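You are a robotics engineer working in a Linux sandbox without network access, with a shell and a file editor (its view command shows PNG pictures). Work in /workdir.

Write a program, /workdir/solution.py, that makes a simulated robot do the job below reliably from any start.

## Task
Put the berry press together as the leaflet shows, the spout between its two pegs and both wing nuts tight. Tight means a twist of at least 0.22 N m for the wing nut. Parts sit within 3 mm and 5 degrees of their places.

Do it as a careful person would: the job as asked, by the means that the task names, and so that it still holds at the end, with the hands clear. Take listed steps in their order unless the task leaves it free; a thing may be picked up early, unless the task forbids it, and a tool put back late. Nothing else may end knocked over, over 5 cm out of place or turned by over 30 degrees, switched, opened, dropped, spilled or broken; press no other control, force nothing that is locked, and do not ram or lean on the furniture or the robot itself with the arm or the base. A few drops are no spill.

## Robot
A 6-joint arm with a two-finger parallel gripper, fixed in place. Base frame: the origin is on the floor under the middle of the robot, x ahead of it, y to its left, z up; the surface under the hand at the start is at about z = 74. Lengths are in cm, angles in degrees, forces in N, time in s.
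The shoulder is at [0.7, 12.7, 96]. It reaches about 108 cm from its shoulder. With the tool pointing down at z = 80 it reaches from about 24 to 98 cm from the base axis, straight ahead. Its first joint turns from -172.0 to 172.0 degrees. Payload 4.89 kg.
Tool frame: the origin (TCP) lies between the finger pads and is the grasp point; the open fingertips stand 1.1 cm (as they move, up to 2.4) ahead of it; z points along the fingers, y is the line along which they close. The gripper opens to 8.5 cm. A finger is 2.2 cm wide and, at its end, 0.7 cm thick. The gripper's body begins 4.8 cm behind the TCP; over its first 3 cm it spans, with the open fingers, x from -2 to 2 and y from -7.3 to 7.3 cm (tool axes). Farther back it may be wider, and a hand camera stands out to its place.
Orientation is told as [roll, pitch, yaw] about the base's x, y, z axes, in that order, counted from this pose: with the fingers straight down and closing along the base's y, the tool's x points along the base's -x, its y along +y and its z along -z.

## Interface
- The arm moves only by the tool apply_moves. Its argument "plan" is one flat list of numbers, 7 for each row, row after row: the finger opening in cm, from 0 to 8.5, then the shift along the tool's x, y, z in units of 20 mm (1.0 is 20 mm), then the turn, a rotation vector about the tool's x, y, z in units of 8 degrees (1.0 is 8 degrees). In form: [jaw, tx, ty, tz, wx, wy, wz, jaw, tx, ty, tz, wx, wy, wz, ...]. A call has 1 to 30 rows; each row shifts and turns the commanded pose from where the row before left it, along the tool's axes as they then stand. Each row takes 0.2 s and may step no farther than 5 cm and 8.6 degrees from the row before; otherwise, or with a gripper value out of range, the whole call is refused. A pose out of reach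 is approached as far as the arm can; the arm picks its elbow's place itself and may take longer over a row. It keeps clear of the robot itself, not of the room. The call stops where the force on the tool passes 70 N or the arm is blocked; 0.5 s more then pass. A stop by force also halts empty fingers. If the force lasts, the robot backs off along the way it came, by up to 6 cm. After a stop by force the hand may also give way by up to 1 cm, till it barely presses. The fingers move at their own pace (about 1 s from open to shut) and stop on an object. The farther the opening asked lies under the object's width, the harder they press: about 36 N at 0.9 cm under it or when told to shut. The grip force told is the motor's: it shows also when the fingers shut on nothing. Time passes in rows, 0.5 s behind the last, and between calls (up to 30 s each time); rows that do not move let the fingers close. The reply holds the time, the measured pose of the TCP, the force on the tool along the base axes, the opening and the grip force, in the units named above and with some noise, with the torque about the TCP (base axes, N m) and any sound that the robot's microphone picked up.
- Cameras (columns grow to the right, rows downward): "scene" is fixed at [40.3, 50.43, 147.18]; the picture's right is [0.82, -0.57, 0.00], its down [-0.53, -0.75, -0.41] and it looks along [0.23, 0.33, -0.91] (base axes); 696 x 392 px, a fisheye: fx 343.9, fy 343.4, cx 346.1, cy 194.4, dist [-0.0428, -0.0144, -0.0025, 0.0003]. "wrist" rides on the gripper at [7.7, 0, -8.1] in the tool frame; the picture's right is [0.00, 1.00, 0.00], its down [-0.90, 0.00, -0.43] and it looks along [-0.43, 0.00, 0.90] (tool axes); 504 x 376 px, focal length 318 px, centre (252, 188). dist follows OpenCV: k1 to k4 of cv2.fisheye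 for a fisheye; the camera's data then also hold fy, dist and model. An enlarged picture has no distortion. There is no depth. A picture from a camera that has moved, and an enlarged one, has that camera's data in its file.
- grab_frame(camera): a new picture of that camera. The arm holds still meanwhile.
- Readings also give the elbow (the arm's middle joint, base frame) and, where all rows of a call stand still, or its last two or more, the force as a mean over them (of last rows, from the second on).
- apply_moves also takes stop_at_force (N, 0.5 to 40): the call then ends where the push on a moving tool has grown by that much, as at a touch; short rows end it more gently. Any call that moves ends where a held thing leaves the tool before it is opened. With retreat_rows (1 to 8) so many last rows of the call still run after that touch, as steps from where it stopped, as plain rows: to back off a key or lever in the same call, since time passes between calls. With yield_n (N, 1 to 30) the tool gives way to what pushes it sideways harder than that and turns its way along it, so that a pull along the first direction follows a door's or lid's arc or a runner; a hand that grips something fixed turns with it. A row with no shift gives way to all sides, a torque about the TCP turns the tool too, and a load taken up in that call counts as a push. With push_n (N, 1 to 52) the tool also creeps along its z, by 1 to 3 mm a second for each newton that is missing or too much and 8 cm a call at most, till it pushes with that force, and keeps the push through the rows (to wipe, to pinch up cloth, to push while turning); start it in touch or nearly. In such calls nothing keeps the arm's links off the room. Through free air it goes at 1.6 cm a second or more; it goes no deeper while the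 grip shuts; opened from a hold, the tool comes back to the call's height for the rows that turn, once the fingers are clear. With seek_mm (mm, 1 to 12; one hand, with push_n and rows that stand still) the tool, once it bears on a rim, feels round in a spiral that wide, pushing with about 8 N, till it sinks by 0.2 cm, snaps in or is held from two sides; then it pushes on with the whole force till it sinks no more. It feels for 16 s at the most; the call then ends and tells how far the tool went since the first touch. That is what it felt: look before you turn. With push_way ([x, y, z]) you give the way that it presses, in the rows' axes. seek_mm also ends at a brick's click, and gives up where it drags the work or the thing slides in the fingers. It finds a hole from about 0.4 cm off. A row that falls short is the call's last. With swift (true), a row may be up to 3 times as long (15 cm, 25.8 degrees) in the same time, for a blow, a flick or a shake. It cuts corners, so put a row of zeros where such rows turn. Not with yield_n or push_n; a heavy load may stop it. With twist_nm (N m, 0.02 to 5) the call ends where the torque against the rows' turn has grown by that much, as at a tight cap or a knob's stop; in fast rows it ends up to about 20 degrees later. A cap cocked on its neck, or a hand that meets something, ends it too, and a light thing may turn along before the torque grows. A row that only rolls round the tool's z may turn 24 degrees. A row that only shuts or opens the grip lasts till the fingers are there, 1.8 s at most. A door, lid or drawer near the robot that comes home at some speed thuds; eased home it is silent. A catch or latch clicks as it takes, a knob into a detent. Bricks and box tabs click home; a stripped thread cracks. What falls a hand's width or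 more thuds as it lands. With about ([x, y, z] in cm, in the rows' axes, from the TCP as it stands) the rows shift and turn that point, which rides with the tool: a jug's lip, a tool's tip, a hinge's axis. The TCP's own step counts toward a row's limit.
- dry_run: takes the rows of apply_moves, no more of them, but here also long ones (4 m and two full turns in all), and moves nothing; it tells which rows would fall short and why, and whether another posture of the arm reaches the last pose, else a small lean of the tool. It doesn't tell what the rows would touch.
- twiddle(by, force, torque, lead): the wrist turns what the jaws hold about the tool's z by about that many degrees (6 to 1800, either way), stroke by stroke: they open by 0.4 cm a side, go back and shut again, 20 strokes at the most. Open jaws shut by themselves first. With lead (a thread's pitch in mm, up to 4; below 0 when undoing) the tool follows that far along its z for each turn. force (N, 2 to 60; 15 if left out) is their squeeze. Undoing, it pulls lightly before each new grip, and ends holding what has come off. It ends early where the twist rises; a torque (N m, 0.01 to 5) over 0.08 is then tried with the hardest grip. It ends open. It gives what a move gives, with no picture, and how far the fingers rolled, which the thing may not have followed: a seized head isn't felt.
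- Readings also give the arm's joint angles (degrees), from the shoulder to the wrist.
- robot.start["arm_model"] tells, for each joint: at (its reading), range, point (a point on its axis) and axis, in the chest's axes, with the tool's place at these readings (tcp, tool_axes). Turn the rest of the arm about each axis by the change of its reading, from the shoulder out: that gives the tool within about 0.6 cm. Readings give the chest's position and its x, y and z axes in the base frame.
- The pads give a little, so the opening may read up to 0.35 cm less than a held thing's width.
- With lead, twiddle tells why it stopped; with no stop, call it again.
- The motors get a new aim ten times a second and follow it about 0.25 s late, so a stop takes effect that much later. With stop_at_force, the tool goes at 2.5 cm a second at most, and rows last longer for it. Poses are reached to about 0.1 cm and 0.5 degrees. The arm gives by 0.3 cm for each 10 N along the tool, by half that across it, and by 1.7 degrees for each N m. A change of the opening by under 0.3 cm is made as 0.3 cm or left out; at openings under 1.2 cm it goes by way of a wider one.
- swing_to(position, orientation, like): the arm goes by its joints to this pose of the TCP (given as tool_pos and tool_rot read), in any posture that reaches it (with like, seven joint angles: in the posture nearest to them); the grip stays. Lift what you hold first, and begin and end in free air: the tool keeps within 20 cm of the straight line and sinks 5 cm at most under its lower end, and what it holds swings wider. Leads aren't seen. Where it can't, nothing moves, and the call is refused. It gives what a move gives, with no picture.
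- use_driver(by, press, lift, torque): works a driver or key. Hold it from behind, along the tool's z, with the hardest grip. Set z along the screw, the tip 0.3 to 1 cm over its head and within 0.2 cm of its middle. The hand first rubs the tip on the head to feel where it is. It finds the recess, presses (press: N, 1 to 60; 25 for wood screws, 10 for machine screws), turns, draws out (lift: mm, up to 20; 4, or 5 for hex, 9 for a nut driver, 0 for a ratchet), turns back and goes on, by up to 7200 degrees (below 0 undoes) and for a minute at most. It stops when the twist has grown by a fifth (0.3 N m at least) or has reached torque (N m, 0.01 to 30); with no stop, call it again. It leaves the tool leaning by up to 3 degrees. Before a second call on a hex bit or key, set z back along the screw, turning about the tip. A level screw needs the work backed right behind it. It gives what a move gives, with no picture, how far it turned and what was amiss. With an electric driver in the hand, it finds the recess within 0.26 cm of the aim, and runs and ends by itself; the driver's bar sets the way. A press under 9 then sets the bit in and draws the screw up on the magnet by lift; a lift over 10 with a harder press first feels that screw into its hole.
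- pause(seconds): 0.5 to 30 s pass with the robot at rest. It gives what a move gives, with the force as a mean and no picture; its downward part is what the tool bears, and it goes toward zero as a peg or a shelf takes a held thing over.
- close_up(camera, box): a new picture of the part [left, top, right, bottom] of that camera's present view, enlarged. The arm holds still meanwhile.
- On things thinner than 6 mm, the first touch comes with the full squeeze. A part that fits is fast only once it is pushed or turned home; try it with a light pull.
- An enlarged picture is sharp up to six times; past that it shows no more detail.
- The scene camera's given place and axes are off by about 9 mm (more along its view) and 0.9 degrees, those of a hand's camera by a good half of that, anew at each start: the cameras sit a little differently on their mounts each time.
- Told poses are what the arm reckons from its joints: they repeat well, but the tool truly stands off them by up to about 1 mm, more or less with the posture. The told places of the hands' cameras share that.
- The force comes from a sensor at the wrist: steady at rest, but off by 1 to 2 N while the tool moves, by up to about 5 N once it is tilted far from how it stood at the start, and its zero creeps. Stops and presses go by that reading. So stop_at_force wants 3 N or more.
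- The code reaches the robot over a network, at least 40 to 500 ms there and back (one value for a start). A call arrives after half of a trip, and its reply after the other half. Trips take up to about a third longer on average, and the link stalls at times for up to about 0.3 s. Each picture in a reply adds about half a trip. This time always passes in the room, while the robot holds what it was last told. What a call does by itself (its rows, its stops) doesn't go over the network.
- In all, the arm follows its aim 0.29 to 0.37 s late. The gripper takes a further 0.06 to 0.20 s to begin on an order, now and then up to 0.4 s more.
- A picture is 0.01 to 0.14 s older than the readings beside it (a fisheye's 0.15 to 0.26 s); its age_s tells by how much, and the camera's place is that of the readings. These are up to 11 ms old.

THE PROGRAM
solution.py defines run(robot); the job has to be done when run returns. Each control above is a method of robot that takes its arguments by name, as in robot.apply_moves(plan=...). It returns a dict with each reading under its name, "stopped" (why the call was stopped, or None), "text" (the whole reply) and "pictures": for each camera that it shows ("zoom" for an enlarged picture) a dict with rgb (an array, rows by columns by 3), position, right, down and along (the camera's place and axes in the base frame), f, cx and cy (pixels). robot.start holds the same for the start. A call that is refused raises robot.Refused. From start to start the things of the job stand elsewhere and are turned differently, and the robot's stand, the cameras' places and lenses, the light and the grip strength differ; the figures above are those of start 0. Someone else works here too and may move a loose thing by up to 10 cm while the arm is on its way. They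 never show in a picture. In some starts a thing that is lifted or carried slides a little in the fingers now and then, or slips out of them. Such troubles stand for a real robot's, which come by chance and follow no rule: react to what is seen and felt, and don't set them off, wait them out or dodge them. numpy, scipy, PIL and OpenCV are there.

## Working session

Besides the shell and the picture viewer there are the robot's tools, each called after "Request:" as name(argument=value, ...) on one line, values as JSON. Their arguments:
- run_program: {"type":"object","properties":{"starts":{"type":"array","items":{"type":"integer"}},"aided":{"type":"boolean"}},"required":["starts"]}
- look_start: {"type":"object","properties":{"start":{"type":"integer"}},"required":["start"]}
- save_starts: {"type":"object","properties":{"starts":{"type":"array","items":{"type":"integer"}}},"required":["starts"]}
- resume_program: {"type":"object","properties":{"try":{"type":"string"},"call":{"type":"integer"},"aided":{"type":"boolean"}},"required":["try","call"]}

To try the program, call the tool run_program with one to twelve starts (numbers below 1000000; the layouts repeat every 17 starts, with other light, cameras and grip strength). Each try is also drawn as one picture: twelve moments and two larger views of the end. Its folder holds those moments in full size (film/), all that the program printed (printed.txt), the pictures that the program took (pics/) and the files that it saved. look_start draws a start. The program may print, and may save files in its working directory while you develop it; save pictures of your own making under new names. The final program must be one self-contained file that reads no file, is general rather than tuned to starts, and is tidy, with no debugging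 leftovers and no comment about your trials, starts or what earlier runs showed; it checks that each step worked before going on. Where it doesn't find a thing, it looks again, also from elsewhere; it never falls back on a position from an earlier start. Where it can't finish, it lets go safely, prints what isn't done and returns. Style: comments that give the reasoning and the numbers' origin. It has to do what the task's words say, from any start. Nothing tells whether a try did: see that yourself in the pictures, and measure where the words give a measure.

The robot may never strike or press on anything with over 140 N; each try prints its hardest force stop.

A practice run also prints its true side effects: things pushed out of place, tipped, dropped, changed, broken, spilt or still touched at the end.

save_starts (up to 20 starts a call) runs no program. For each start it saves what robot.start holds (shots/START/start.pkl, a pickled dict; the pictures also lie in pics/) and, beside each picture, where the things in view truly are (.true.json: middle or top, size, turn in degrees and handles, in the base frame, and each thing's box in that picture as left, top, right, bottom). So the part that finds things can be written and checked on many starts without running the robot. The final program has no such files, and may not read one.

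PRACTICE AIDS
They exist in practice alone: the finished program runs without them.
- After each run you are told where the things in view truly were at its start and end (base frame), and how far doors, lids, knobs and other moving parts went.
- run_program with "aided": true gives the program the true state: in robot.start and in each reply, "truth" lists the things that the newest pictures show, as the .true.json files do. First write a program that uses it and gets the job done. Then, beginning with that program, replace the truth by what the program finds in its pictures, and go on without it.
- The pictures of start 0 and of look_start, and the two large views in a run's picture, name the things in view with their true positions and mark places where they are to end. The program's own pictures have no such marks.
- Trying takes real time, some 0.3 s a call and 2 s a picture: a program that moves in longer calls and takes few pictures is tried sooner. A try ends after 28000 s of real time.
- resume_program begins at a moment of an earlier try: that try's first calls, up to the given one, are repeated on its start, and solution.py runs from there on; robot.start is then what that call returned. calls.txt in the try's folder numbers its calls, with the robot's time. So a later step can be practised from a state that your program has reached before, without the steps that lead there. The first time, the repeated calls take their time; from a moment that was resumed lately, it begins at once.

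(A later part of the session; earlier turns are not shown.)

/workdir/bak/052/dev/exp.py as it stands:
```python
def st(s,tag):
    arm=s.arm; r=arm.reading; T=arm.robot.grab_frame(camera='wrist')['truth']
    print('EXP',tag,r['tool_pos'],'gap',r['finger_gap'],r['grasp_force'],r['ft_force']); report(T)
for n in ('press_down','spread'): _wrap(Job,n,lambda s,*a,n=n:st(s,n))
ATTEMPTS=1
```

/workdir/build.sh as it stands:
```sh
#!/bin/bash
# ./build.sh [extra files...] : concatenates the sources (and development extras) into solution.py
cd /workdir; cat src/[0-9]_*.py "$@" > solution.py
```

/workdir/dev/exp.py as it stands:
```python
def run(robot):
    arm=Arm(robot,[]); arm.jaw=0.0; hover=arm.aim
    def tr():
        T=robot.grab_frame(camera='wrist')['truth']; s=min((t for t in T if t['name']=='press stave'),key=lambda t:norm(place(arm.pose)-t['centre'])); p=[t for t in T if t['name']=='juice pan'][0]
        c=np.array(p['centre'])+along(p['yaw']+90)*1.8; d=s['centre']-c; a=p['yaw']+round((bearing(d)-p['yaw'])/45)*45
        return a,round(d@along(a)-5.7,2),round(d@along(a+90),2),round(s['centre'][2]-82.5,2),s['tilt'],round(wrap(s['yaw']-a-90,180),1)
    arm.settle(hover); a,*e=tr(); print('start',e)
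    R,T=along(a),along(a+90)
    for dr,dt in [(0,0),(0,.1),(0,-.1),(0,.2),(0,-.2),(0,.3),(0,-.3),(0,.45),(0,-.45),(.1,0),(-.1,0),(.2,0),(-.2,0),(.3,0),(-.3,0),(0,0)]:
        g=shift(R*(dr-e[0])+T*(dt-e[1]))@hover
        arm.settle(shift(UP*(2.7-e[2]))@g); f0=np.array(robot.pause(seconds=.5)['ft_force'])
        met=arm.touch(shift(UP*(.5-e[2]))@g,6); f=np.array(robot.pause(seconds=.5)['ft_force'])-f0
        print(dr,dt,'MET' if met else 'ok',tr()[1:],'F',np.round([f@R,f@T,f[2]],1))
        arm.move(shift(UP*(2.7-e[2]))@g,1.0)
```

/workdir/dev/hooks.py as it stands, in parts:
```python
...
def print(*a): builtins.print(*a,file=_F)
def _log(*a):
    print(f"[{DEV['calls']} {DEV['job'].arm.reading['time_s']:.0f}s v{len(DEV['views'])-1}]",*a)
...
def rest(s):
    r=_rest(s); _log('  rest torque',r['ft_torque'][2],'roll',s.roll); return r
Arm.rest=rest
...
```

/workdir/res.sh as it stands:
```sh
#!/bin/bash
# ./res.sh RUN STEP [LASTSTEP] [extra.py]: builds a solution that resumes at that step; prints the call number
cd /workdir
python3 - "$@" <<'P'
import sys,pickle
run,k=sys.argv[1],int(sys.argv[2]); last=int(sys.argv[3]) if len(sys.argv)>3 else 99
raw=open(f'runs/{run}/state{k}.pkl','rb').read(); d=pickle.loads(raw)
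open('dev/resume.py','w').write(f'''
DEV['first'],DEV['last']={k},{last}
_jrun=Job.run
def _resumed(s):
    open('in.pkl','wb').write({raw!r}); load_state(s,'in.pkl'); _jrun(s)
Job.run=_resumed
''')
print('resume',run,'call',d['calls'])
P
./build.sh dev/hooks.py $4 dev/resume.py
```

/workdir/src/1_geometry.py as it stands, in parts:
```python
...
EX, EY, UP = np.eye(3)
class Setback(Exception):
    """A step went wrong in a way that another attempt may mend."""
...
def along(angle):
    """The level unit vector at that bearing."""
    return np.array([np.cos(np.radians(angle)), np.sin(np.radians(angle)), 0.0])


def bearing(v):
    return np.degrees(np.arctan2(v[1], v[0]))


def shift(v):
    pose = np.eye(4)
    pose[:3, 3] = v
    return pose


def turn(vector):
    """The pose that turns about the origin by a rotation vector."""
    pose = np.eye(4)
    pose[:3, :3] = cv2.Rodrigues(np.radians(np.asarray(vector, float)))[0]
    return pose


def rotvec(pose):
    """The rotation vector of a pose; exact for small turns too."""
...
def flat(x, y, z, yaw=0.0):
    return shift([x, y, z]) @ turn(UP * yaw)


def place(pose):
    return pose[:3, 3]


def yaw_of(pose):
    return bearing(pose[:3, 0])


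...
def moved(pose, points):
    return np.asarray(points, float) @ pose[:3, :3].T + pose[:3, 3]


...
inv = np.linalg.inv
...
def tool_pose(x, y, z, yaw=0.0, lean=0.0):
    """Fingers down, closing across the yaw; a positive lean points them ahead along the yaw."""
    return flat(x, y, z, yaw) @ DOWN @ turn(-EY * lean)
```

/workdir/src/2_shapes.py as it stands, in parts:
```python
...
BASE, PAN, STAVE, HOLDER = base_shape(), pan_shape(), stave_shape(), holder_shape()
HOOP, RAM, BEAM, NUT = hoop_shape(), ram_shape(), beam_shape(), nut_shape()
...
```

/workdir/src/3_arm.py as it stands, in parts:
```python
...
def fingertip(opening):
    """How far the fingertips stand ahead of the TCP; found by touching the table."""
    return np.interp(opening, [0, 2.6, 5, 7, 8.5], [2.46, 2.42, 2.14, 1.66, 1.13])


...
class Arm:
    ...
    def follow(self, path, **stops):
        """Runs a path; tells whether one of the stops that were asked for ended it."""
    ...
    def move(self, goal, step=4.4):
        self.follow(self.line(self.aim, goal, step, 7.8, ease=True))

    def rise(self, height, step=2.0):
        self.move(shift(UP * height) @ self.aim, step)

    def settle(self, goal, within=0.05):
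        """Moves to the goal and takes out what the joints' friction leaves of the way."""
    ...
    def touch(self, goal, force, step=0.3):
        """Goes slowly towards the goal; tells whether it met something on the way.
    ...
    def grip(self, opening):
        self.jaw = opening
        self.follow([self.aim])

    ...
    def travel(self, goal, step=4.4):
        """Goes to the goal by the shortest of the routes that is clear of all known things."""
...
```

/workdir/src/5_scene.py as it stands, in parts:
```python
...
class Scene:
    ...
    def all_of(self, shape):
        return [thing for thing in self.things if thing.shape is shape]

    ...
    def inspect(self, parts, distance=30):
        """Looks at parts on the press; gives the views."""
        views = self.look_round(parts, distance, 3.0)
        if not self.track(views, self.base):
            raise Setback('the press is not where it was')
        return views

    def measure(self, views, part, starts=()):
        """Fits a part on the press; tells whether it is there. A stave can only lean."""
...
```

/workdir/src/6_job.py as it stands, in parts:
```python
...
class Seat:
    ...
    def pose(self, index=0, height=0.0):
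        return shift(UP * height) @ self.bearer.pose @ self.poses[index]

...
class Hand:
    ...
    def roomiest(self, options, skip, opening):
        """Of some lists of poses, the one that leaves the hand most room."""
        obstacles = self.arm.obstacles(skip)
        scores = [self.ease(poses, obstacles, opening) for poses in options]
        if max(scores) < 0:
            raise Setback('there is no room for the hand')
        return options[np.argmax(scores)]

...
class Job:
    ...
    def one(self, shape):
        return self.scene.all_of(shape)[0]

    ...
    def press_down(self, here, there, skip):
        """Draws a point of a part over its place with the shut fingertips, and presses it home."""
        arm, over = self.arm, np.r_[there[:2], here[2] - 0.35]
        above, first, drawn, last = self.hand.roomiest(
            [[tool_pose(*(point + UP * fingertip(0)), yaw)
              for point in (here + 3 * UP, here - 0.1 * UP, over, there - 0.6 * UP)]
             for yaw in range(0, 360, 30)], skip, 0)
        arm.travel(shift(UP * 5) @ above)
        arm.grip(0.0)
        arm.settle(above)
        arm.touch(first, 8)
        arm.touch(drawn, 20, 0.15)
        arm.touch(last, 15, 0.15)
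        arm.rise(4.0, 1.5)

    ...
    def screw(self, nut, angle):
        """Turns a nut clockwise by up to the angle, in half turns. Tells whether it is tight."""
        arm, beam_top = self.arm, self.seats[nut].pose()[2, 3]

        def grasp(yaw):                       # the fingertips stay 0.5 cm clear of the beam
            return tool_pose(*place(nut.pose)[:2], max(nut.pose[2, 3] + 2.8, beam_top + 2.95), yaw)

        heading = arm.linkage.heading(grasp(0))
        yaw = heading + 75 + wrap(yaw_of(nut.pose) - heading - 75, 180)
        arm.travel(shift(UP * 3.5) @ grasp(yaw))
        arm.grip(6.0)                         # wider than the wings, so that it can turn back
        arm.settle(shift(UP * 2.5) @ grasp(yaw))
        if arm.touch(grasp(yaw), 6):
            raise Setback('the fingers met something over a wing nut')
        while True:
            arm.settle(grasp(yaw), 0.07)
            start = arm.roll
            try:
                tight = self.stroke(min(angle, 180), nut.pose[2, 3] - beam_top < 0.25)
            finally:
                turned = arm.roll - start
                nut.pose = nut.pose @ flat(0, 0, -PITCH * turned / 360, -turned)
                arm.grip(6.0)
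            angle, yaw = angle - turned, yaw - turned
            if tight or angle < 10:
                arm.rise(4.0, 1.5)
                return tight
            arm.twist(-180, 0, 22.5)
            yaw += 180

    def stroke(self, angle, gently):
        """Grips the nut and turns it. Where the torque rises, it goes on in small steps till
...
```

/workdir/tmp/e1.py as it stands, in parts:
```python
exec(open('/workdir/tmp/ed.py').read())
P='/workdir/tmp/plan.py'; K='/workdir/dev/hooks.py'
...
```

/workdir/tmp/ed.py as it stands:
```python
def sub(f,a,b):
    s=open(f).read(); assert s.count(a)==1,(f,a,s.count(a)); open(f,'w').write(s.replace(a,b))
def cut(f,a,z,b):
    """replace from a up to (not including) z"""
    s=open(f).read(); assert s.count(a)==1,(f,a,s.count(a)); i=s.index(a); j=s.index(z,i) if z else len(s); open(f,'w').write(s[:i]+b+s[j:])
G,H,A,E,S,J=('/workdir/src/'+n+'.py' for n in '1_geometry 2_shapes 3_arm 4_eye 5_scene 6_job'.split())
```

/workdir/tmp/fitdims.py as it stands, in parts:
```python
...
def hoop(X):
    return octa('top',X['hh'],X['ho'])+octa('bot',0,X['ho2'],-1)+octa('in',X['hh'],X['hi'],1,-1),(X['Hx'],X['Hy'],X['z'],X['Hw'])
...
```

```bash
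cd /workdir && f=runs/059_start14/dev.txt; awk '/STEP 10 /,/STEP 11 /' $f | grep TRUE | sed -E 's/ +/ /g; s/pan\([^)]*\)//; s/,-?0\.[01] t/ t/g' | cut -c14-330; for k in 4 12 15 10 1 8 9; do echo "== $k"; awk '/STEP 10 /,/STEP 11 /' runs/059_start$k/dev.txt | grep -oE "TRUE hoop\([^)]*\)|press_down|spread" | tr '\n' ' '; done
```

```text
] TRUE hoop(-1.01,0.05,0.97 w-1 t5)  s0(-0.56,-0.02 t6) s135(0.05,-0.03 t0) s180(0.04,0.02 t0) s225(0.08,-0.05 t0) s270(-0.02,-0.09 t1) s315(-0.35,-0.08 t3) s45(-0.28,0.05 t3) s90(0.01,0.01 t0)
] TRUE hoop(-0.29,0.19,0.19 w-0 t1)  s0(-0.12,0.12 t2) s135(0.04,-0.04 t0) s180(0.03,0.02 t0) s225(-0.04,-0.04 t0) s270(-0.10,-0.01 t1) s315(-0.14,-0.07 t1) s45(0.04,0.04 t0) s90(0.01,-0.00 t0)
] TRUE hoop(-0.30,0.21,0.20 w-0 t1)  s0(-0.13,0.13 t2) s135(0.06,-0.04 t0) s180(0.04,-0.00 t0) s225(0.06,-0.06 t0) s270(-0.11,-0.02 t1) s315(-0.16,-0.07 t1) s45(-0.06,0.05 t0) s90(0.03,0.01 t0)
] TRUE hoop(-0.29,0.21,0.20 w-0 t1)  s0(-0.12,0.13 t2) s135(0.05,-0.05 t0) s180(0.03,0.00 t0) s225(0.06,-0.05 t0) s270(-0.11,-0.00 t1) s315(-0.15,-0.06 t1) s45(-0.06,0.05 t0) s90(0.02,0.00 t0)
] TRUE hoop(-0.37,0.13,0.09 w-0 t1)  s0(-0.13,-0.01 t1) s135(0.05,-0.04 t0) s180(0.04,0.01 t0) s225(-0.03,0.05 t0) s270(0.04,-0.02 t1) s315(-0.15,-0.07 t1) s45(-0.07,0.05 t0) s90(0.02,0.01 t0)
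] TRUE hoop(-0.36,0.11,0.10 w1 t1)  s0(-0.12,-0.03 t1) s135(0.03,-0.03 t0) s180(0.03,0.02 t0) s225(0.07,-0.04 t0) s270(-0.01,-0.08 t0) s315(-0.13,-0.08 t1) s45(-0.07,0.03 t0) s90(-0.00,-0.00 t0)
7] TRUE hoop(-0.30,0.20,0.07 w1 t1)  s0(-0.13,-0.01 t1) s135(0.06,-0.04 t0) s180(0.04,0.01 t0) s225(0.07,-0.06 t0) s270(-0.03,-0.09 t0) s315(-0.16,0.03 t1) s45(-0.07,0.05 t0) s90(0.02,0.01 t0)
0] TRUE hoop(-0.15,0.20,0.08 w1 t0)  s0(-0.13,-0.01 t1) s135(0.05,-0.04 t0) s180(0.04,0.01 t0) s225(0.07,-0.06 t0) s270(-0.04,-0.09 t1) s315(-0.15,0.03 t1) s45(-0.07,0.05 t0) s90(0.02,0.01 t0)
3] TRUE hoop(-0.08,0.12,0.10 w-0 t1)  s0(-0.05,-0.09 t0) s135(0.04,-0.03 t0) s180(0.03,0.02 t0) s225(-0.03,-0.04 t0) s270(-0.09,-0.15 t1) s315(-0.04,-0.07 t0) s45(-0.07,-0.06 t0) s90(0.01,0.01 t0)
6] TRUE hoop(-0.14,0.07,0.09 w-0 t1)  s0(0.03,-0.01 t0) s135(0.05,-0.05 t0) s180(0.03,0.00 t0) s225(-0.05,-0.05 t0) s270(-0.04,-0.08 t1) s315(-0.05,-0.06 t0) s45(0.05,-0.06 t0) s90(0.02,-0.00 t0)
== 4
TRUE hoop(0.63,0.05,0.74 w1 t4) press_down spread TRUE hoop(-0.07,0.26,0.04 w-3 t0) press_down spread TRUE hoop(0.02,0.06,0.06 w-2 t0) == 12
TRUE hoop(-0.09,0.80,0.65 w-0 t7) press_down spread TRUE hoop(-0.00,0.01,0.08 w1 t0) == 15
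TRUE hoop(0.56,-0.81,0.76 w2 t6) press_down spread TRUE hoop(-0.16,-0.10,0.06 w1 t0) == 10
TRUE hoop(0.41,0.47,1.09 w0 t4) press_down spread TRUE hoop(0.26,-0.25,0.21 w-1 t2) press_down spread TRUE hoop(0.19,-0.16,0.22 w-2 t1) press_down spread TRUE hoop(0.11,-0.08,0.12 w-2 t1) press_down spread TRUE hoop(0.05,-0.04,0.14 w-1 t0) == 1
TRUE hoop(0.73,-0.56,0.57 w1 t7) press_down spread TRUE hoop(0.03,0.13,0.10 w-1 t0) press_down spread TRUE hoop(0.03,0.13,0.12 w-1 t0) == 8
TRUE hoop(-0.66,0.11,0.92 w-1 t4) press_down spread TRUE hoop(-0.10,-0.03,0.03 w1 t1) == 9
TRUE hoop(-0.96,0.17,0.86 w0 t5) press_down spread TRUE hoop(-0.16,0.07,0.08 w0 t0) 
```

```bash
cd /workdir && sed -n '320,331p;362,370p;405,413p;440,449p;487,498p' runs/059_start14/calls.txt | cut -c1-200; ls runs/059_start14 | head -40; ls dev
```

```text
320 585.5 s dry_run
321 589.1 s apply_moves
322 591.5 s apply_moves
323 593.4 s apply_moves
324 594.5 s apply_moves
325 595.6 s apply_moves
326 596.7 s apply_moves
327 599.7 s apply_moves
328 602.3 s apply_moves
329 605.6 s apply_moves
330 607.7 s apply_moves
331 608.0 s dry_run
362 665.8 s dry_run
363 669.5 s apply_moves
364 671.9 s apply_moves
365 673.8 s apply_moves
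366 676.9 s apply_moves
367 678.3 s apply_moves
368 679.8 s apply_moves
369 681.9 s apply_moves
370 682.3 s dry_run
405 745.1 s dry_run
406 747.5 s apply_moves
407 750.0 s apply_moves
408 751.9 s apply_moves
409 755.0 s apply_moves
410 756.5 s apply_moves
411 758.0 s apply_moves
412 760.0 s apply_moves
413 760.3 s dry_run
440 813.9 s dry_run
441 816.2 s apply_moves
442 818.5 s apply_moves
443 820.4 s apply_moves
444 821.4 s apply_moves
445 824.5 s apply_moves
446 826.0 s apply_moves
447 827.5 s apply_moves
448 829.6 s apply_moves
449 829.9 s dry_run
487 895.9 s dry_run
488 898.1 s apply_moves
489 900.2 s apply_moves
490 902.1 s apply_moves
491 903.4 s apply_moves
492 904.4 s apply_moves
493 905.5 s apply_moves
494 908.6 s apply_moves
495 910.1 s apply_moves
496 911.4 s apply_moves
497 913.5 s apply_moves
498 913.9 s dry_run
calls.txt
dev.txt
film
film.png
log.pkl
pics
printed.txt
solution.py
state1.pkl
state10.pkl
state11.pkl
state12.pkl
state13.pkl
state14.pkl
state2.pkl
state3.pkl
state4.pkl
state5.pkl
state6.pkl
state7.pkl
state8.pkl
state9.pkl
truth0.pkl
collect.py
exp.py
hooks.py
resume.py
short.py
```

```bash
cd /workdir && cat > tmp/e2.py <<'EOF'
exec(open('/workdir/tmp/ed.py').read())
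sub(J,"tight = self.stroke(min(angle, 180), nut.pose[2, 3] - beam_top < 0.25)","tight = self.stroke(min(angle, 180, 150 - start), nut.pose[2, 3] - beam_top < 0.25)")
EOF
python3 tmp/e2.py
cat > dev/exph.py <<'EOF'

# hoop experiments
def _exp(job):
    sc,arm=job.scene,job.arm; hoop=job.one(HOOP); pan=job.one(PAN); staves=sc.all_of(STAVE)
    arm.aim=arm.pose; arm.jaw=8.5; hoop.pose=pan.pose@flat(0,0,9.4); sc.press.append(hoop)
    def home(): return pan.pose@flat(0,0,9.4)
    def look(tag):
        views=sc.inspect([hoop]); sc.measure(views,pan)
        tipped=[home()@shift(along(a)*-0.8+UP*0.45)@turn(along(a-90)*5) for a in range(0,360,45)]
        sc.measure(views,hoop,[home()]+tipped); r=inv(home())@hoop.pose; out=[]
        for s in staves:
            sc.measure(views,s); p=inv(pan.pose)@s.pose; a=round(bearing(place(p))/45)*45%360; t=moved(p,UP*11)-along(a)*5.7
            out.append((a,f"s{a}({t@along(a):.2f},{t@along(a+90):.2f})"))
        _log('EXP',tag,np.round(place(r),2),np.round(rotvec(r),1),*[o for a,o in sorted(out)])
    def press(a,depth=0.9,draw=False):
        p=along(a)*6.0+UP*2.3; here,there=moved(hoop.pose,p),moved(home(),p)
        if not draw: there=np.r_[here[:2],there[2]]
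        P=job.hand.roomiest([[tool_pose(*(q+UP*fingertip(0)),yaw) for q in (here+3*UP,here-0.15*UP,np.r_[there[:2],here[2]-.25],there-depth*UP)] for yaw in range(0,360,30)],[hoop]+staves,0)
        arm.travel(shift(UP*5)@P[0]); arm.grip(0); arm.settle(P[0]); f0=np.array(arm.rest()['ft_force'])
        for q in P[1:]:
            arm.touch(q,39,0.15); _log('EXP   f',np.round(arm.rest()['ft_force']-f0,1),np.round(place(arm.pose)-place(q),2))
        arm.rise(4,1.5)
    def clamp(a,depth=0.5):
        p=along(a)*5.925+UP*0.6; here,there=moved(hoop.pose,p),moved(home(),p)
        P=job.hand.roomiest([[tool_pose(*(q+UP*fingertip(1.5)),yaw_of(home())+a+s) for q in (here+4*UP,here,np.r_[there[:2],here[2]],there-depth*UP)] for s in (90,-90)],[hoop]+staves,2.6)
        arm.travel(shift(UP*5)@P[0]); arm.grip(2.6); arm.settle(P[0]); f0=np.array(arm.rest()['ft_force']); arm.touch(P[1],6); arm.grip(0)
        for q in P[2:]:
            arm.touch(q,39,0.15); _log('EXP   f',arm.gap,np.round(arm.rest()['ft_force']-f0,1),np.round(place(arm.pose)-place(q),2))
        arm.move(P[2],0.3); arm.grip(2.6); arm.rise(4,1.5)
    def spread(): hoop.pose=home(); job.spread(home())
    def shoulders(a,force=20):
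        m=moved(home(),UP*2.1)
        P=job.hand.roomiest([[tool_pose(*m,yaw_of(home())+a+s)] for s in (90,-90)],staves+[hoop],8.5)[0]
        arm.travel(shift(UP*4)@P); arm.grip(5); arm.touch(P,6,.5); arm.settle(P); arm.grip(8.35); f0=np.array(arm.rest()['ft_force'])
        arm.touch(shift(-UP*3)@P,force,0.15); _log('EXP   f',arm.gap,np.round(arm.rest()['ft_force']-f0,1),np.round(place(arm.pose)-place(P),2))
        arm.move(P,0.5); arm.grip(5); arm.rise(4,1.5)
    look('start')
    for line in SCRIPT:
        exec(line); look(line)
Job.fit_hoop=_exp
EOF
cat > hx.sh <<'EOF'
#!/bin/bash
# ./hx.sh RUN 'action' 'action' ...
cd /workdir; r=$1; shift; cp dev/exph.py dev/exp.py; python3 -c "import sys;print('SCRIPT=',sys.argv[1:])" "$@" >> dev/exp.py; ./res.sh $r 10 10 dev/exp.py
EOF
chmod +x hx.sh; cat ex.sh; ./hx.sh 059_start14 'press(0,1.1)' 'spread()' 'press(0,1.1,True)' 'spread()' 'press(180,1.1,True)' 'spread()' 'shoulders(90)' 'shoulders(135)'
```

```text
#!/bin/bash
# ./ex.sh RUN : experiment lines, compact
grep -E "EXP|TRUE|>|Setback|CRASH|Error${2:+|$2}" /workdir/runs/$1/dev.txt | sed -E 's/pan\([^)]*\)//; s/s[0-9]+\([^)]* t0\)//g; s/ +/ /g; s/^\[[^]]*\] TRUE/     /' | cut -c1-210
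resume 059_start14 call 279
```

Request:
resume_program(try="059_start14", call=361, aided=true)

```text
start 14: the program ran to its end; ended at 1112 s after 245 calls; force stops 0; side effects: none; picture: runs/060_start14/film.png
truly, at the start (base frame, cm): juice pan middle [95.8, 27.5, 75.4], turned -43.0 degrees; press stave middle [36.8, 51.5, 80.3], turned 60.0 degrees; press stave middle [41.1, 49.0, 80.3], turned 60.0 degrees; press stave middle [45.5, 46.5, 80.3], turned 60.0 degrees; press stave middle [49.8, 44.1, 80.3], turned 60.0 degrees; press stave middle [40.2, 57.4, 80.3], turned 60.0 degrees; press stave middle [44.5, 54.9, 80.3], turned 60.0 degrees; press stave middle [48.9, 52.4, 80.3], turned 60.0 degrees; press stave middle [53.2, 50.0, 80.3], turned 60.0 degrees; basket hoop middle [61.6, 62.8, 75.1], turned 153.0 degrees; press ram middle [45.7, 76.7, 80.0], turned -116.0 degrees; press beam middle [98.1, 11.2, 75.1], turned 47.0 degrees; wing nut middle [108.5, 5.1, 75.2], turned -55.0 degrees; berry press base middle [69.3, 36.1, 84.8], turned -45.0 degrees
truly, at the end (base frame, cm): juice pan middle [68.0, 34.8, 78.0], turned -45.0 degrees; press stave middle [65.3, 32.1, 82.5], turned 135.0 degrees; press stave middle [63.7, 36.1, 82.5], turned 90.0 degrees; press stave middle [75.0, 36.1, 82.5], turned -89.0 degrees; press stave middle [65.3, 40.1, 82.5], turned -135.0 degrees; press stave middle [69.4, 30.4, 82.5], turned -1.0 degrees; press stave middle [69.4, 41.8, 82.5], turned 180.0 degrees; press stave middle [73.4, 40.1, 82.5], turned -45.0 degrees; press stave middle [73.3, 32.0, 82.5], turned 46.0 degrees; basket hoop middle [69.5, 36.2, 87.2], turned 89.0 degrees; press ram middle [45.7, 76.7, 80.0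], turned -116.0 degrees; press beam middle [98.1, 11.2, 75.1], turned 47.0 degrees; berry press base middle [69.3, 36.1, 84.8], turned -45.0 degrees; leaflet middle [94.4, 60.1, 87.3], turned -45.0 degrees; stave holder middle [45.0, 50.7, 75.4], turned -30.0 degrees
```

```bash
cd /workdir && cat > xo.sh <<'EOF'
#!/bin/bash
d=$(ls -d /workdir/runs/* | tail -1); echo $d; grep -E "EXP|Setback|CRASH|Error|  >" $d/dev.txt | sed -E 's/^\[([0-9]+) [^]]*\]/\1/; s/ +/ /g; s/0\.([0-9])/.\1/g; s/EXP //' | cut -c1-${W:-220}
EOF
chmod +x xo.sh; ./xo.sh
```

```text
/workdir/runs/060_start14
289 start [-.15 .25 .13] [ .2 -.8 -0. ] s0(-.07,.07) s45(.15,-.03) s90(.16,-.05) s135(-.07,-.08) s180(-.06,.06) s225(-.11,.04) s270(-.22,.09) s315(-.16,.04)
299 f [-.4 .3 -.1] [ .01 -.06 .08]
301 f [-.3 .4 2.6] [ .01 -.06 .12]
303 f [ .1 .2 15.4] [ .04 -.09 .9 ]
314 press(0,1.1) [-.18 .29 0. ] [-.1 0. .2] s0(.01,-.07) s45(.20,-.04) s90(.15,-.06) s135(-.06,-.06) s180(-.07,.08) s225(-.11,.07) s270(-.20,.13) s315(-.18,.02)
352 spread() [-.05 .1 0. ] [-.2 .1 1. ] s0(.16,-.05) s45(.02,-.04) s90(-.04,-.05) s135(.08,-.06) s180(-.06,.06) s225(-.06,.06) s270(-.08,.11) s315(.06,-.01)
362 f [ .2 -.3 .3] [-.03 -.02 .04]
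364 f [.8 .6 1. ] [ .06 -.03 .09]
366 f [ .5 .2 15.1] [ .07 -.07 .88]
377 press(0,1.1,True) [-.04 .11 -0. ] [-.2 .3 .9] s0(.13,-.01) s45(.01,-.03) s90(-.04,-.04) s135(.06,-.07) s180(-.06,.05) s225(-.07,.06) s270(-.09,.10) s315(.04,-.01)
412 spread() [-.07 .08 .01] [-.1 .2 1.2] s0(.12,-.04) s45(.17,-.06) s90(-.04,-.06) s135(.03,-.05) s180(-.06,.06) s225(.06,.06) s270(-.07,.12) s315(.08,-.02)
422 f [-.2 .3 -.1] [-.02 .07 .06]
424 f [-.3 .5 1. ] [.05 .03 .1 ]
426 f [-3.3 -.7 17.6] [.06 .08 .95]
437 press(180,1.1,True) [-.06 .12 -0. ] [-0. .3 1.5] s0(.12,.01) s45(.20,-.06) s90(-.03,-.11) s135(.02,-.12) s180(-.10,.02) s225(.02,.07) s270(-.10,.17) s315(.02,.04)
473 spread() [0. .11 .01] [-.3 .2 .5] s0(.18,.00) s45(.24,-.01) s90(.02,-.07) s135(.24,-.15) s180(-.08,-.03) s225(-.05,.01) s270(-.12,.12) s315(.08,.01)
484 f 7.77 [-.8 .4 17.4] [ .09 .05 -2.19]
498 shoulders(90) [ .08 .23 -0. ] [-.2 .3 -.6] s0(-.06,-.04) s45(.03,-.05) s90(.06,-.07) s135(.26,-.12) s180(-.07,-.05) s225(-.43,.06) s270(-.09,.14) s315(.04,.05)
509 f 8.4 [-.2 -.8 21.4] [ .09 .06 -1.97]
522 shoulders(135) [.13 .22 .01] [-.3 .3 -.4] s0(.06,-.03) s45(.18,-.04) s90(.13,-.10) s135(.20,-.15) s180(-.02,-.00) s225(-.23,.07) s270(-.08,.15) s315(.09,.12)
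```

```bash
cd /workdir && cat > tmp/e3.py <<'EOF'
exec(open('/workdir/tmp/ed.py').read())
cut(J,"        arm, over = self.arm, np.r_[there[:2], here[2] - 0.35]","    def spread(",
'''        arm, over = self.arm, np.r_[there[:2], here[2] - 0.5]
        above, first, drawn, last = self.hand.roomiest(
            [[tool_pose(*(point + UP * fingertip(0)), yaw)
              for point in (here + 3 * UP, here - 0.3 * UP, over, there - 1.5 * UP)]
             for yaw in range(0, 360, 30)], skip, 0)
        arm.travel(shift(UP * 5) @ above)
        arm.grip(0.0)
        arm.settle(above)
        arm.touch(first, 8)
        arm.touch(drawn, 20, 0.15)
        arm.follow(arm.line(arm.aim, last, 0.15, 2.0), stop_at_force=30)
        arm.rest()
        arm.rise(5.0, 1.5)

''')
EOF
python3 tmp/e3.py; cat > hs.sh <<'EOF'
#!/bin/bash
for d in "$@"; do echo -n "$d: "; awk '/STEP 10 /,/STEP 11 /' /workdir/runs/$d/dev.txt | grep -oE "TRUE.*hoop\([^)]*\)|press_down|spread|Setback.*|CRASH.*|force \[[^]]*\]" | sed -E 's/TRUE.*hoop//; s/press_down/P/; s/spread/S/' | tr '\n' ' '; echo; done
EOF
chmod +x hs.sh; sed -i "s/_log('  rest torque',r\['ft_torque'\]\[2\],'roll',s.roll)/_log('  rest torque',r['ft_torque'][2],'roll',s.roll,'force',r['ft_force'])/" dev/hooks.py; ./res.sh 059_start14 10 10
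```

```text
resume 059_start14 call 279
```

Request:
resume_program(try="059_start14", call=279, aided=true)

```text
start 14: the program ran to its end; ended at 760 s after 137 calls; force stops 0; side effects: none; picture: runs/061_start14/film.png
truly, at the start (base frame, cm): juice pan middle [95.8, 27.5, 75.4], turned -43.0 degrees; press stave middle [36.8, 51.5, 80.3], turned 60.0 degrees; press stave middle [41.1, 49.0, 80.3], turned 60.0 degrees; press stave middle [45.5, 46.5, 80.3], turned 60.0 degrees; press stave middle [49.8, 44.1, 80.3], turned 60.0 degrees; press stave middle [40.2, 57.4, 80.3], turned 60.0 degrees; press stave middle [44.5, 54.9, 80.3], turned 60.0 degrees; press stave middle [48.9, 52.4, 80.3], turned 60.0 degrees; press stave middle [53.2, 50.0, 80.3], turned 60.0 degrees; basket hoop middle [61.6, 62.8, 75.1], turned 153.0 degrees; press ram middle [45.7, 76.7, 80.0], turned -116.0 degrees; press beam middle [98.1, 11.2, 75.1], turned 47.0 degrees; wing nut middle [108.5, 5.1, 75.2], turned -55.0 degrees; berry press base middle [69.3, 36.1, 84.8], turned -45.0 degrees
truly, at the end (base frame, cm): juice pan middle [68.0, 34.8, 78.0], turned -45.0 degrees; press stave middle [65.3, 32.1, 82.5], turned 135.0 degrees; press stave middle [63.6, 36.1, 82.5], turned 90.0 degrees; press stave middle [75.0, 36.1, 82.5], turned -90.0 degrees; press stave middle [65.3, 40.1, 82.5], turned -135.0 degrees; press stave middle [69.4, 30.4, 82.5], turned 0.0 degrees; press stave middle [69.4, 41.8, 82.5], turned -180.0 degrees; press stave middle [73.4, 40.1, 82.5], turned -45.0 degrees; press stave middle [73.3, 32.0, 82.5], turned 45.0 degrees; basket hoop middle [69.3, 36.2, 87.2], turned 90.0 degrees; press ram middle [45.7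, 76.7, 80.0], turned -116.0 degrees; press beam middle [98.1, 11.2, 75.1], turned 47.0 degrees; berry press base middle [69.3, 36.1, 84.8], turned -45.0 degrees; leaflet middle [94.4, 60.1, 87.3], turned -45.0 degrees; stave holder middle [45.0, 50.7, 75.4], turned -30.0 degrees
```

```bash
cd /workdir && ./hs.sh 061_start14; ./res.sh 059_start10 10 10
```

```text
061_start14: (-0.99,0.05,0.88 w-1 t6) P force [0.0, -1.1, 24.8] S (-0.23,0.12,0.19 w-1 t1) P force [0.3, 0.9, 23.6] S (-0.15,0.06,0.09 w-0 t1) (-0.15,0.06,0.09 w-0 t1) 
resume 059_start10 call 299
```

Request:
resume_program(try="059_start10", call=299, aided=true)

```text
start 10: the program ran to its end; ended at 981 s after 230 calls; force stops 0; side effects: none; picture: runs/062_start10/film.png
truly, at the start (base frame, cm): juice pan middle [86.7, 6.7, 75.4], turned -38.0 degrees; press stave middle [31.9, 39.0, 80.3], turned 40.0 degrees; press stave middle [35.1, 35.1, 80.3], turned 40.0 degrees; press stave middle [38.3, 31.3, 80.3], turned 40.0 degrees; press stave middle [41.5, 27.5, 80.3], turned 40.0 degrees; press stave middle [37.1, 43.3, 80.3], turned 40.0 degrees; press stave middle [40.3, 39.5, 80.3], turned 40.0 degrees; press stave middle [43.5, 35.7, 80.3], turned 40.0 degrees; press stave middle [46.7, 31.8, 80.3], turned 40.0 degrees; basket hoop middle [54.0, 49.6, 75.1], turned 53.0 degrees; press ram middle [26.7, 51.5, 80.0], turned -100.0 degrees; press beam middle [58.9, -1.0, 75.1], turned -56.0 degrees; wing nut middle [98.4, -11.2, 75.2], turned 169.0 degrees; stave holder middle [39.3, 35.4, 75.4], turned -50.0 degrees; berry press base middle [65.8, 25.5, 84.8], turned -45.0 degrees
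truly, at the end (base frame, cm): juice pan middle [64.4, 24.2, 78.0], turned -45.0 degrees; press stave middle [61.7, 21.5, 82.5], turned 136.0 degrees; press stave middle [60.1, 25.5, 82.5], turned 91.0 degrees; press stave middle [71.4, 25.5, 82.5], turned -89.0 degrees; press stave middle [61.7, 29.5, 82.5], turned -134.0 degrees; press stave middle [65.8, 19.8, 82.5], turned 1.0 degrees; press stave middle [65.7, 31.1, 82.5], turned 0.0 degrees; press stave middle [69.7, 29.5, 82.5], turned -45.0 degrees; press stave middle [69.7, 21.4, 82.5], turned -134.0 degrees; basket hoop middle [65.7, 25.3, 87.2], turned 1.0 degrees; press ram middle [26.7, 51.5, 80.0], turned -100.0 degrees; press beam middle [58.9, -1.0, 75.1], turned -56.0 degrees; wing nut middle [92.9, -15.9, 75.2], turned 88.0 degrees; wing nut middle [98.4, -11.2, 75.2], turned 169.0 degrees; berry press base middle [65.8, 25.5, 84.8], turned -45.0 degrees; leaflet middle [87.8, 56.4, 87.3], turned -43.0 degrees
```

```bash
cd /workdir && ./hs.sh 062_start10; cat tmp/lg.py | head -40
```

```text
062_start10: (0.54,0.75,0.89 w1 t5) P force [-2.5, -0.7, 26.3] S (0.25,-0.10,0.21 w-2 t2) P force [-0.2, 0.0, 24.4] S (0.17,-0.17,0.32 w-0 t2) P force [-2.6, -0.3, 27.8] S (0.11,0.04,0.13 w1 t1) P force [0.7, -0.5, 25.2] S (0.05,-0.17,0.13 w1 t0) (0.05,-0.17,0.13 w1 t0) 
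import sys,time,glob,pickle,cv2,numpy as np
np.set_printoptions(suppress=True,precision=2,linewidth=170)
exec(''.join(open(f).read() for f in sorted(glob.glob('/workdir/src/[0-9]_*.py'))))
KINDS={'juice pan':PAN,'press stave':STAVE,'basket hoop':HOOP,'press ram':RAM,'press beam':BEAM,'wing nut':NUT,'berry press base':BASE,'stave holder':HOLDER,'leaflet':LEAFLET}
def mont(ims,n,name='/workdir/tmp/m.png',s=1):
    ims=[cv2.resize(i,(int(504*s),int(376*s)),interpolation=cv2.INTER_AREA if s<1 else cv2.INTER_CUBIC) for i in ims]
    while len(ims)%n: ims.append(ims[0]*0)
    cv2.imwrite(name,np.vstack([np.hstack(ims[k:k+n]) for k in range(0,len(ims),n)])[:,:,::-1])
class Log:
    def __init__(s,run):
        s.d=pickle.load(open(glob.glob(f'/workdir/runs/{run}/log.pkl')[0],'rb')); r=type('R',(),{})(); r.start=s.d['start']; s.arm=Arm(r,[]); s.eye=Eye(s.arm)
    def view(s,k):
        e=s.d['views'][k]; v=View(dict(e['pic'],rgb=cv2.imdecode(e['pic']['rgb'],1)),e['tool'],e['gap']); v.truth=e['truth']; return v
    def fit(s,k,after=True):
        f=s.d['fits'][k]; s.eye.things[:]=[Thing(n,KINDS[kd],p) for n,kd,p in f['things']]; s.eye.mount=f['mount']; G=[s.eye.things[i] for i in f['group']]
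        if after:
            for g,p in zip(G,f['result']): g.pose=p
        return f,[s.view(i) for i in f['views']],G
    def draw(s,v,ths,sc=1):
        eye=s.eye; im=cv2.resize(np.uint8(v.image),None,fx=sc,fy=sc,interpolation=cv2.INTER_CUBIC)
        for th in ths:
            oth=[q for o in eye.things if o is not th for q in o.planes()]
            P,A,O,C,X=eye.edge_marks(v,th,oth,.12); g=(C*np.exp(-.5*(O/X/1.5)**2)).max(1) if len(P) else []
            for p,q in zip(v.project(P,eye.mount),g): cv2.circle(im,tuple(int(((t+.5)*sc-.5)*16) for t in p),20,(0,255,255) if q>.5 else (255,0,0),-1,cv2.LINE_AA,4)
        return im
if __name__=='__main__':
    # lg.py run ncols scale f12 v30 ...
    L=Log(sys.argv[1]); I=[]; sc=float(sys.argv[3])
    for a in sys.argv[4:]:
        if a[0]=='v': I.append(np.uint8(L.view(int(a[1:])).image))
        else: f,V,G=L.fit(int(a[1:])); I+=[L.draw(v,G,max(sc,1)) for v in V]
    mont(I,int(sys.argv[2]),s=sc)
```

```bash
cd /workdir && grep -E "inspect|press_down|fit[0-9]+ hoop" runs/062_start10/dev.txt | cut -c1-130; head -3 runs/062_start10/calls.txt; grep -nE " (6[0-3][0-9])\.[0-9] s" runs/062_start10/calls.txt | head -30 | tr '\n' ';'
```

```text
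[305 574s v2]   fit0 hoop 0.88 by [-0.02 -0.04  0.  ] [  0.    0.  -28.2] err(0.05,-0.04,0.05 w-0.2 t0.0/0)
[309 580s v3]   fit1 hoop 0.82 by [0.01 0.   0.  ] [0. 0. 0.] err(0.06,-0.04,0.05 w-0.1 t0.0/0)
[321 602s v5]   fit2 hoop 0.98 by [0.   0.02 0.03] [ 0.  -0.  -0.1] err(0.05,-0.05,-0.04 w0.1 t0.1/0)
[321 602s v5]   fit3 hoop 0.98 by [ 0.01 -0.    0.02] [0.  0.  0.1] err(0.05,-0.05,-0.02 w0.2 t0.1/0)
[329 616s v5] inspect
[339 631s v8]   fit7 hoop 0.91 by [0.94 0.09 0.81] [-2.8  4.   0.9] err(-0.00,-0.05,0.01 w-0.3 t4.8/5)
[339 631s v8] press_down
[379 707s v8] inspect
[389 723s v11]   fit18 hoop 0.85 by [ 0.17 -0.25  0.15] [ 1.1 -0.8 -1.5] err(-0.01,0.01,0.03 w0.4 t1.6/2)
[389 723s v11] press_down
[425 792s v11] inspect
[435 809s v14]   fit29 hoop 0.86 by [ 0.12 -0.25  0.21] [ 1.5 -0.4 -0.2] err(0.02,-0.01,0.00 w-0.3 t1.8/2)
[435 809s v14] press_down
[472 878s v14] inspect
[482 894s v17]   fit40 hoop 0.83 by [ 0.23 -0.07  0.04] [-0.3  0.8  0.6] err(0.04,0.00,0.05 w-0.4 t0.5/1)
[482 894s v17] press_down
[517 961s v17] inspect
[527 977s v20]   fit51 hoop 0.84 by [ 0.   -0.13  0.05] [0.2 0.4 0.4] err(-0.01,0.04,0.03 w-0.6 t0.3/0)
1 2.2 s apply_moves
2 3.4 s apply_moves
3 3.7 s dry_run
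318:318 600.2 s apply_moves;319:319 602.1 s apply_moves;320:320 602.3 s grab_frame;321:321 602.7 s grab_frame;322:322 604.8 s apply_moves;323:323 605.9 s apply_moves;324:324 607.0 s apply_moves;325:325 608.2 s apply_moves;326:326 610.7 s apply_moves;327:327 612.4 s apply_moves;328:328 613.9 s apply_moves;329:329 616.1 s apply_moves;330:330 616.4 s dry_run;331:331 618.9 s apply_moves;332:332 620.9 s apply_moves;333:333 621.1 s close_up;334:334 621.6 s dry_run;335:335 627.1 s apply_moves;336:336 627.4 s close_up;337:337 627.8 s dry_run;338:338 631.3 s apply_moves;339:339 631.6 s close_up;340:340 634.4 s dry_run;341:341 636.8 s apply_moves;342:342 639.1 s apply_moves;
```

```bash
cd /workdir && ./hx.sh 059_start10 'press(225,1.5)' 'spread()' 'clamp(225)' 'spread()' 
```

```text
resume 059_start10 call 299
```

Request:
resume_program(try="062_start10", call=339, aided=true)

```text
start 10: the program ran to its end; ended at 882 s after 134 calls; force stops 0; side effects: none; picture: runs/063_start10/film.png
truly, at the start (base frame, cm): juice pan middle [86.7, 6.7, 75.4], turned -38.0 degrees; press stave middle [31.9, 39.0, 80.3], turned 40.0 degrees; press stave middle [35.1, 35.1, 80.3], turned 40.0 degrees; press stave middle [38.3, 31.3, 80.3], turned 40.0 degrees; press stave middle [41.5, 27.5, 80.3], turned 40.0 degrees; press stave middle [37.1, 43.3, 80.3], turned 40.0 degrees; press stave middle [40.3, 39.5, 80.3], turned 40.0 degrees; press stave middle [43.5, 35.7, 80.3], turned 40.0 degrees; press stave middle [46.7, 31.8, 80.3], turned 40.0 degrees; basket hoop middle [54.0, 49.6, 75.1], turned 53.0 degrees; press ram middle [26.7, 51.5, 80.0], turned -100.0 degrees; press beam middle [58.9, -1.0, 75.1], turned -56.0 degrees; wing nut middle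 [98.4, -11.2, 75.2], turned 169.0 degrees; stave holder middle [39.3, 35.4, 75.4], turned -50.0 degrees; berry press base middle [65.8, 25.5, 84.8], turned -45.0 degrees
truly, at the end (base frame, cm): juice pan middle [64.4, 24.1, 78.0], turned -44.0 degrees; press stave middle [61.7, 21.4, 82.5], turned 135.0 degrees; press stave middle [60.0, 25.3, 82.5], turned 90.0 degrees; press stave middle [71.3, 25.5, 82.5], turned -90.0 degrees; press stave middle [61.5, 29.3, 82.5], turned -135.0 degrees; press stave middle [65.7, 19.7, 82.5], turned 0.0 degrees; press stave middle [65.6, 31.1, 82.5], turned 0.0 degrees; press stave middle [69.6, 29.5, 82.5], turned -45.0 degrees; press stave middle [69.7, 21.3, 82.5], turned -136.0 degrees; basket hoop middle [65.8, 25.5, 87.2], turned 0.0 degrees; press ram middle [26.7, 51.5, 80.0], turned -100.0 degrees; press beam middle [58.9, -1.0, 75.1], turned -56.0 degrees; wing nut middle [92.9, -15.9, 75.2], turned 88.0 degrees; wing nut middle [98.4, -11.2, 75.2], turned 169.0 degrees; berry press base middle [65.8, 25.5, 84.8], turned -45.0 degrees; leaflet middle [87.8, 56.4, 87.3], turned -43.0 degrees
```

```bash
cd /workdir && ./xo.sh;  ./hx.sh 059_start10 'clamp(225)' 'press(225,1.5)' 'spread()' 
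```

```text
/workdir/runs/063_start10
309 start [.64 .67 .8 ] [-5.1 .9 .8] s0(.02,-.02) s45(.08,.07) s90(.17,.02) s135(.02,.06) s180(-.55,-.10) s225(-.12,.01) s270(-.02,.09) s315(-.23,-.04)
319 f [-.2 .2 1.2] [-.04 0. .07]
321 f [-.3 .1 2.7] [-.04 0. .15]
323 f [-1.8 -.2 28.8] [.01 .03 1.32]
334 press(225,1.5) [ .56 .62 -.02] [-.4 .3 -.1] s0(.05,-.05) s45(.07,.05) s90(.15,.03) s135(-.01,.05) s180(-.50,-.12) s225(-.13,.02) s270(-.26,.11) s315(.05,-.03)
370 spread() [-.02 .25 -.02] [-.2 .1 -1.1] s0(.13,-.00) s45(.15,.06) s90(.13,.04) s135(.14,.03) s180(.18,.01) s225(-.19,.01) s270(-.07,.08) s315(-.19,-.04)
380 f 1.33 [ 1.1 2.3 -.3] [ .01 .04 -.07]
382 f 1.33 [-.3 3.1 1.5] [.02 .03 .42]
395 clamp(225) [ 0. .28 -.02] [-.2 .2 -1. ] s0(.17,-.01) s45(.01,.03) s90(.12,.01) s135(.12,.00) s180(.38,-.19) s225(-.10,-.16) s270(-.39,-.05) s315(-.04,-.03)
431 spread() [-.01 .21 -.01] [-.1 .2 -1. ] s0(.17,-.02) s45(.00,.03) s90(.11,.06) s135(.10,.04) s180(.35,-.12) s225(-.00,-.16) s270(-.06,-.04) s315(.00,-.04)
resume 059_start10 call 299
```

Request:
resume_program(try="062_start10", call=339, aided=true)

```text
start 10: the program ran to its end; ended at 823 s after 99 calls; force stops 0; side effects: none; picture: runs/064_start10/film.png
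truly, at the start (base frame, cm): juice pan middle [86.7, 6.7, 75.4], turned -38.0 degrees; press stave middle [31.9, 39.0, 80.3], turned 40.0 degrees; press stave middle [35.1, 35.1, 80.3], turned 40.0 degrees; press stave middle [38.3, 31.3, 80.3], turned 40.0 degrees; press stave middle [41.5, 27.5, 80.3], turned 40.0 degrees; press stave middle [37.1, 43.3, 80.3], turned 40.0 degrees; press stave middle [40.3, 39.5, 80.3], turned 40.0 degrees; press stave middle [43.5, 35.7, 80.3], turned 40.0 degrees; press stave middle [46.7, 31.8, 80.3], turned 40.0 degrees; basket hoop middle [54.0, 49.6, 75.1], turned 53.0 degrees; press ram middle [26.7, 51.5, 80.0], turned -100.0 degrees; press beam middle [58.9, -1.0, 75.1], turned -56.0 degrees; wing nut middle [98.4, -11.2, 75.2], turned 169.0 degrees; stave holder middle [39.3, 35.4, 75.4], turned -50.0 degrees; berry press base middle [65.8, 25.5, 84.8], turned -45.0 degrees
truly, at the end (base frame, cm): juice pan middle [64.4, 24.2, 78.0], turned -45.0 degrees; press stave middle [61.8, 21.6, 82.5], turned 134.0 degrees; press stave middle [60.1, 25.5, 82.5], turned 89.0 degrees; press stave middle [71.4, 25.5, 82.5], turned -90.0 degrees; press stave middle [61.6, 29.5, 82.5], turned -136.0 degrees; press stave middle [65.7, 20.0, 82.5], turned 0.0 degrees; press stave middle [65.7, 31.2, 82.5], turned 0.0 degrees; press stave middle [69.7, 29.5, 82.5], turned -46.0 degrees; press stave middle [69.7, 21.4, 82.5], turned -135.0 degrees; basket hoop middle [66.0, 25.9, 87.2], turned -1.0 degrees; press ram middle [26.7, 51.5, 80.0], turned -100.0 degrees; press beam middle [58.9, -1.0, 75.1], turned -56.0 degrees; wing nut middle [92.9, -15.9, 75.2], turned 88.0 degrees; wing nut middle [98.4, -11.2, 75.2], turned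 169.0 degrees; berry press base middle [65.8, 25.5, 84.8], turned -45.0 degrees; leaflet middle [87.8, 56.4, 87.3], turned -43.0 degrees
```

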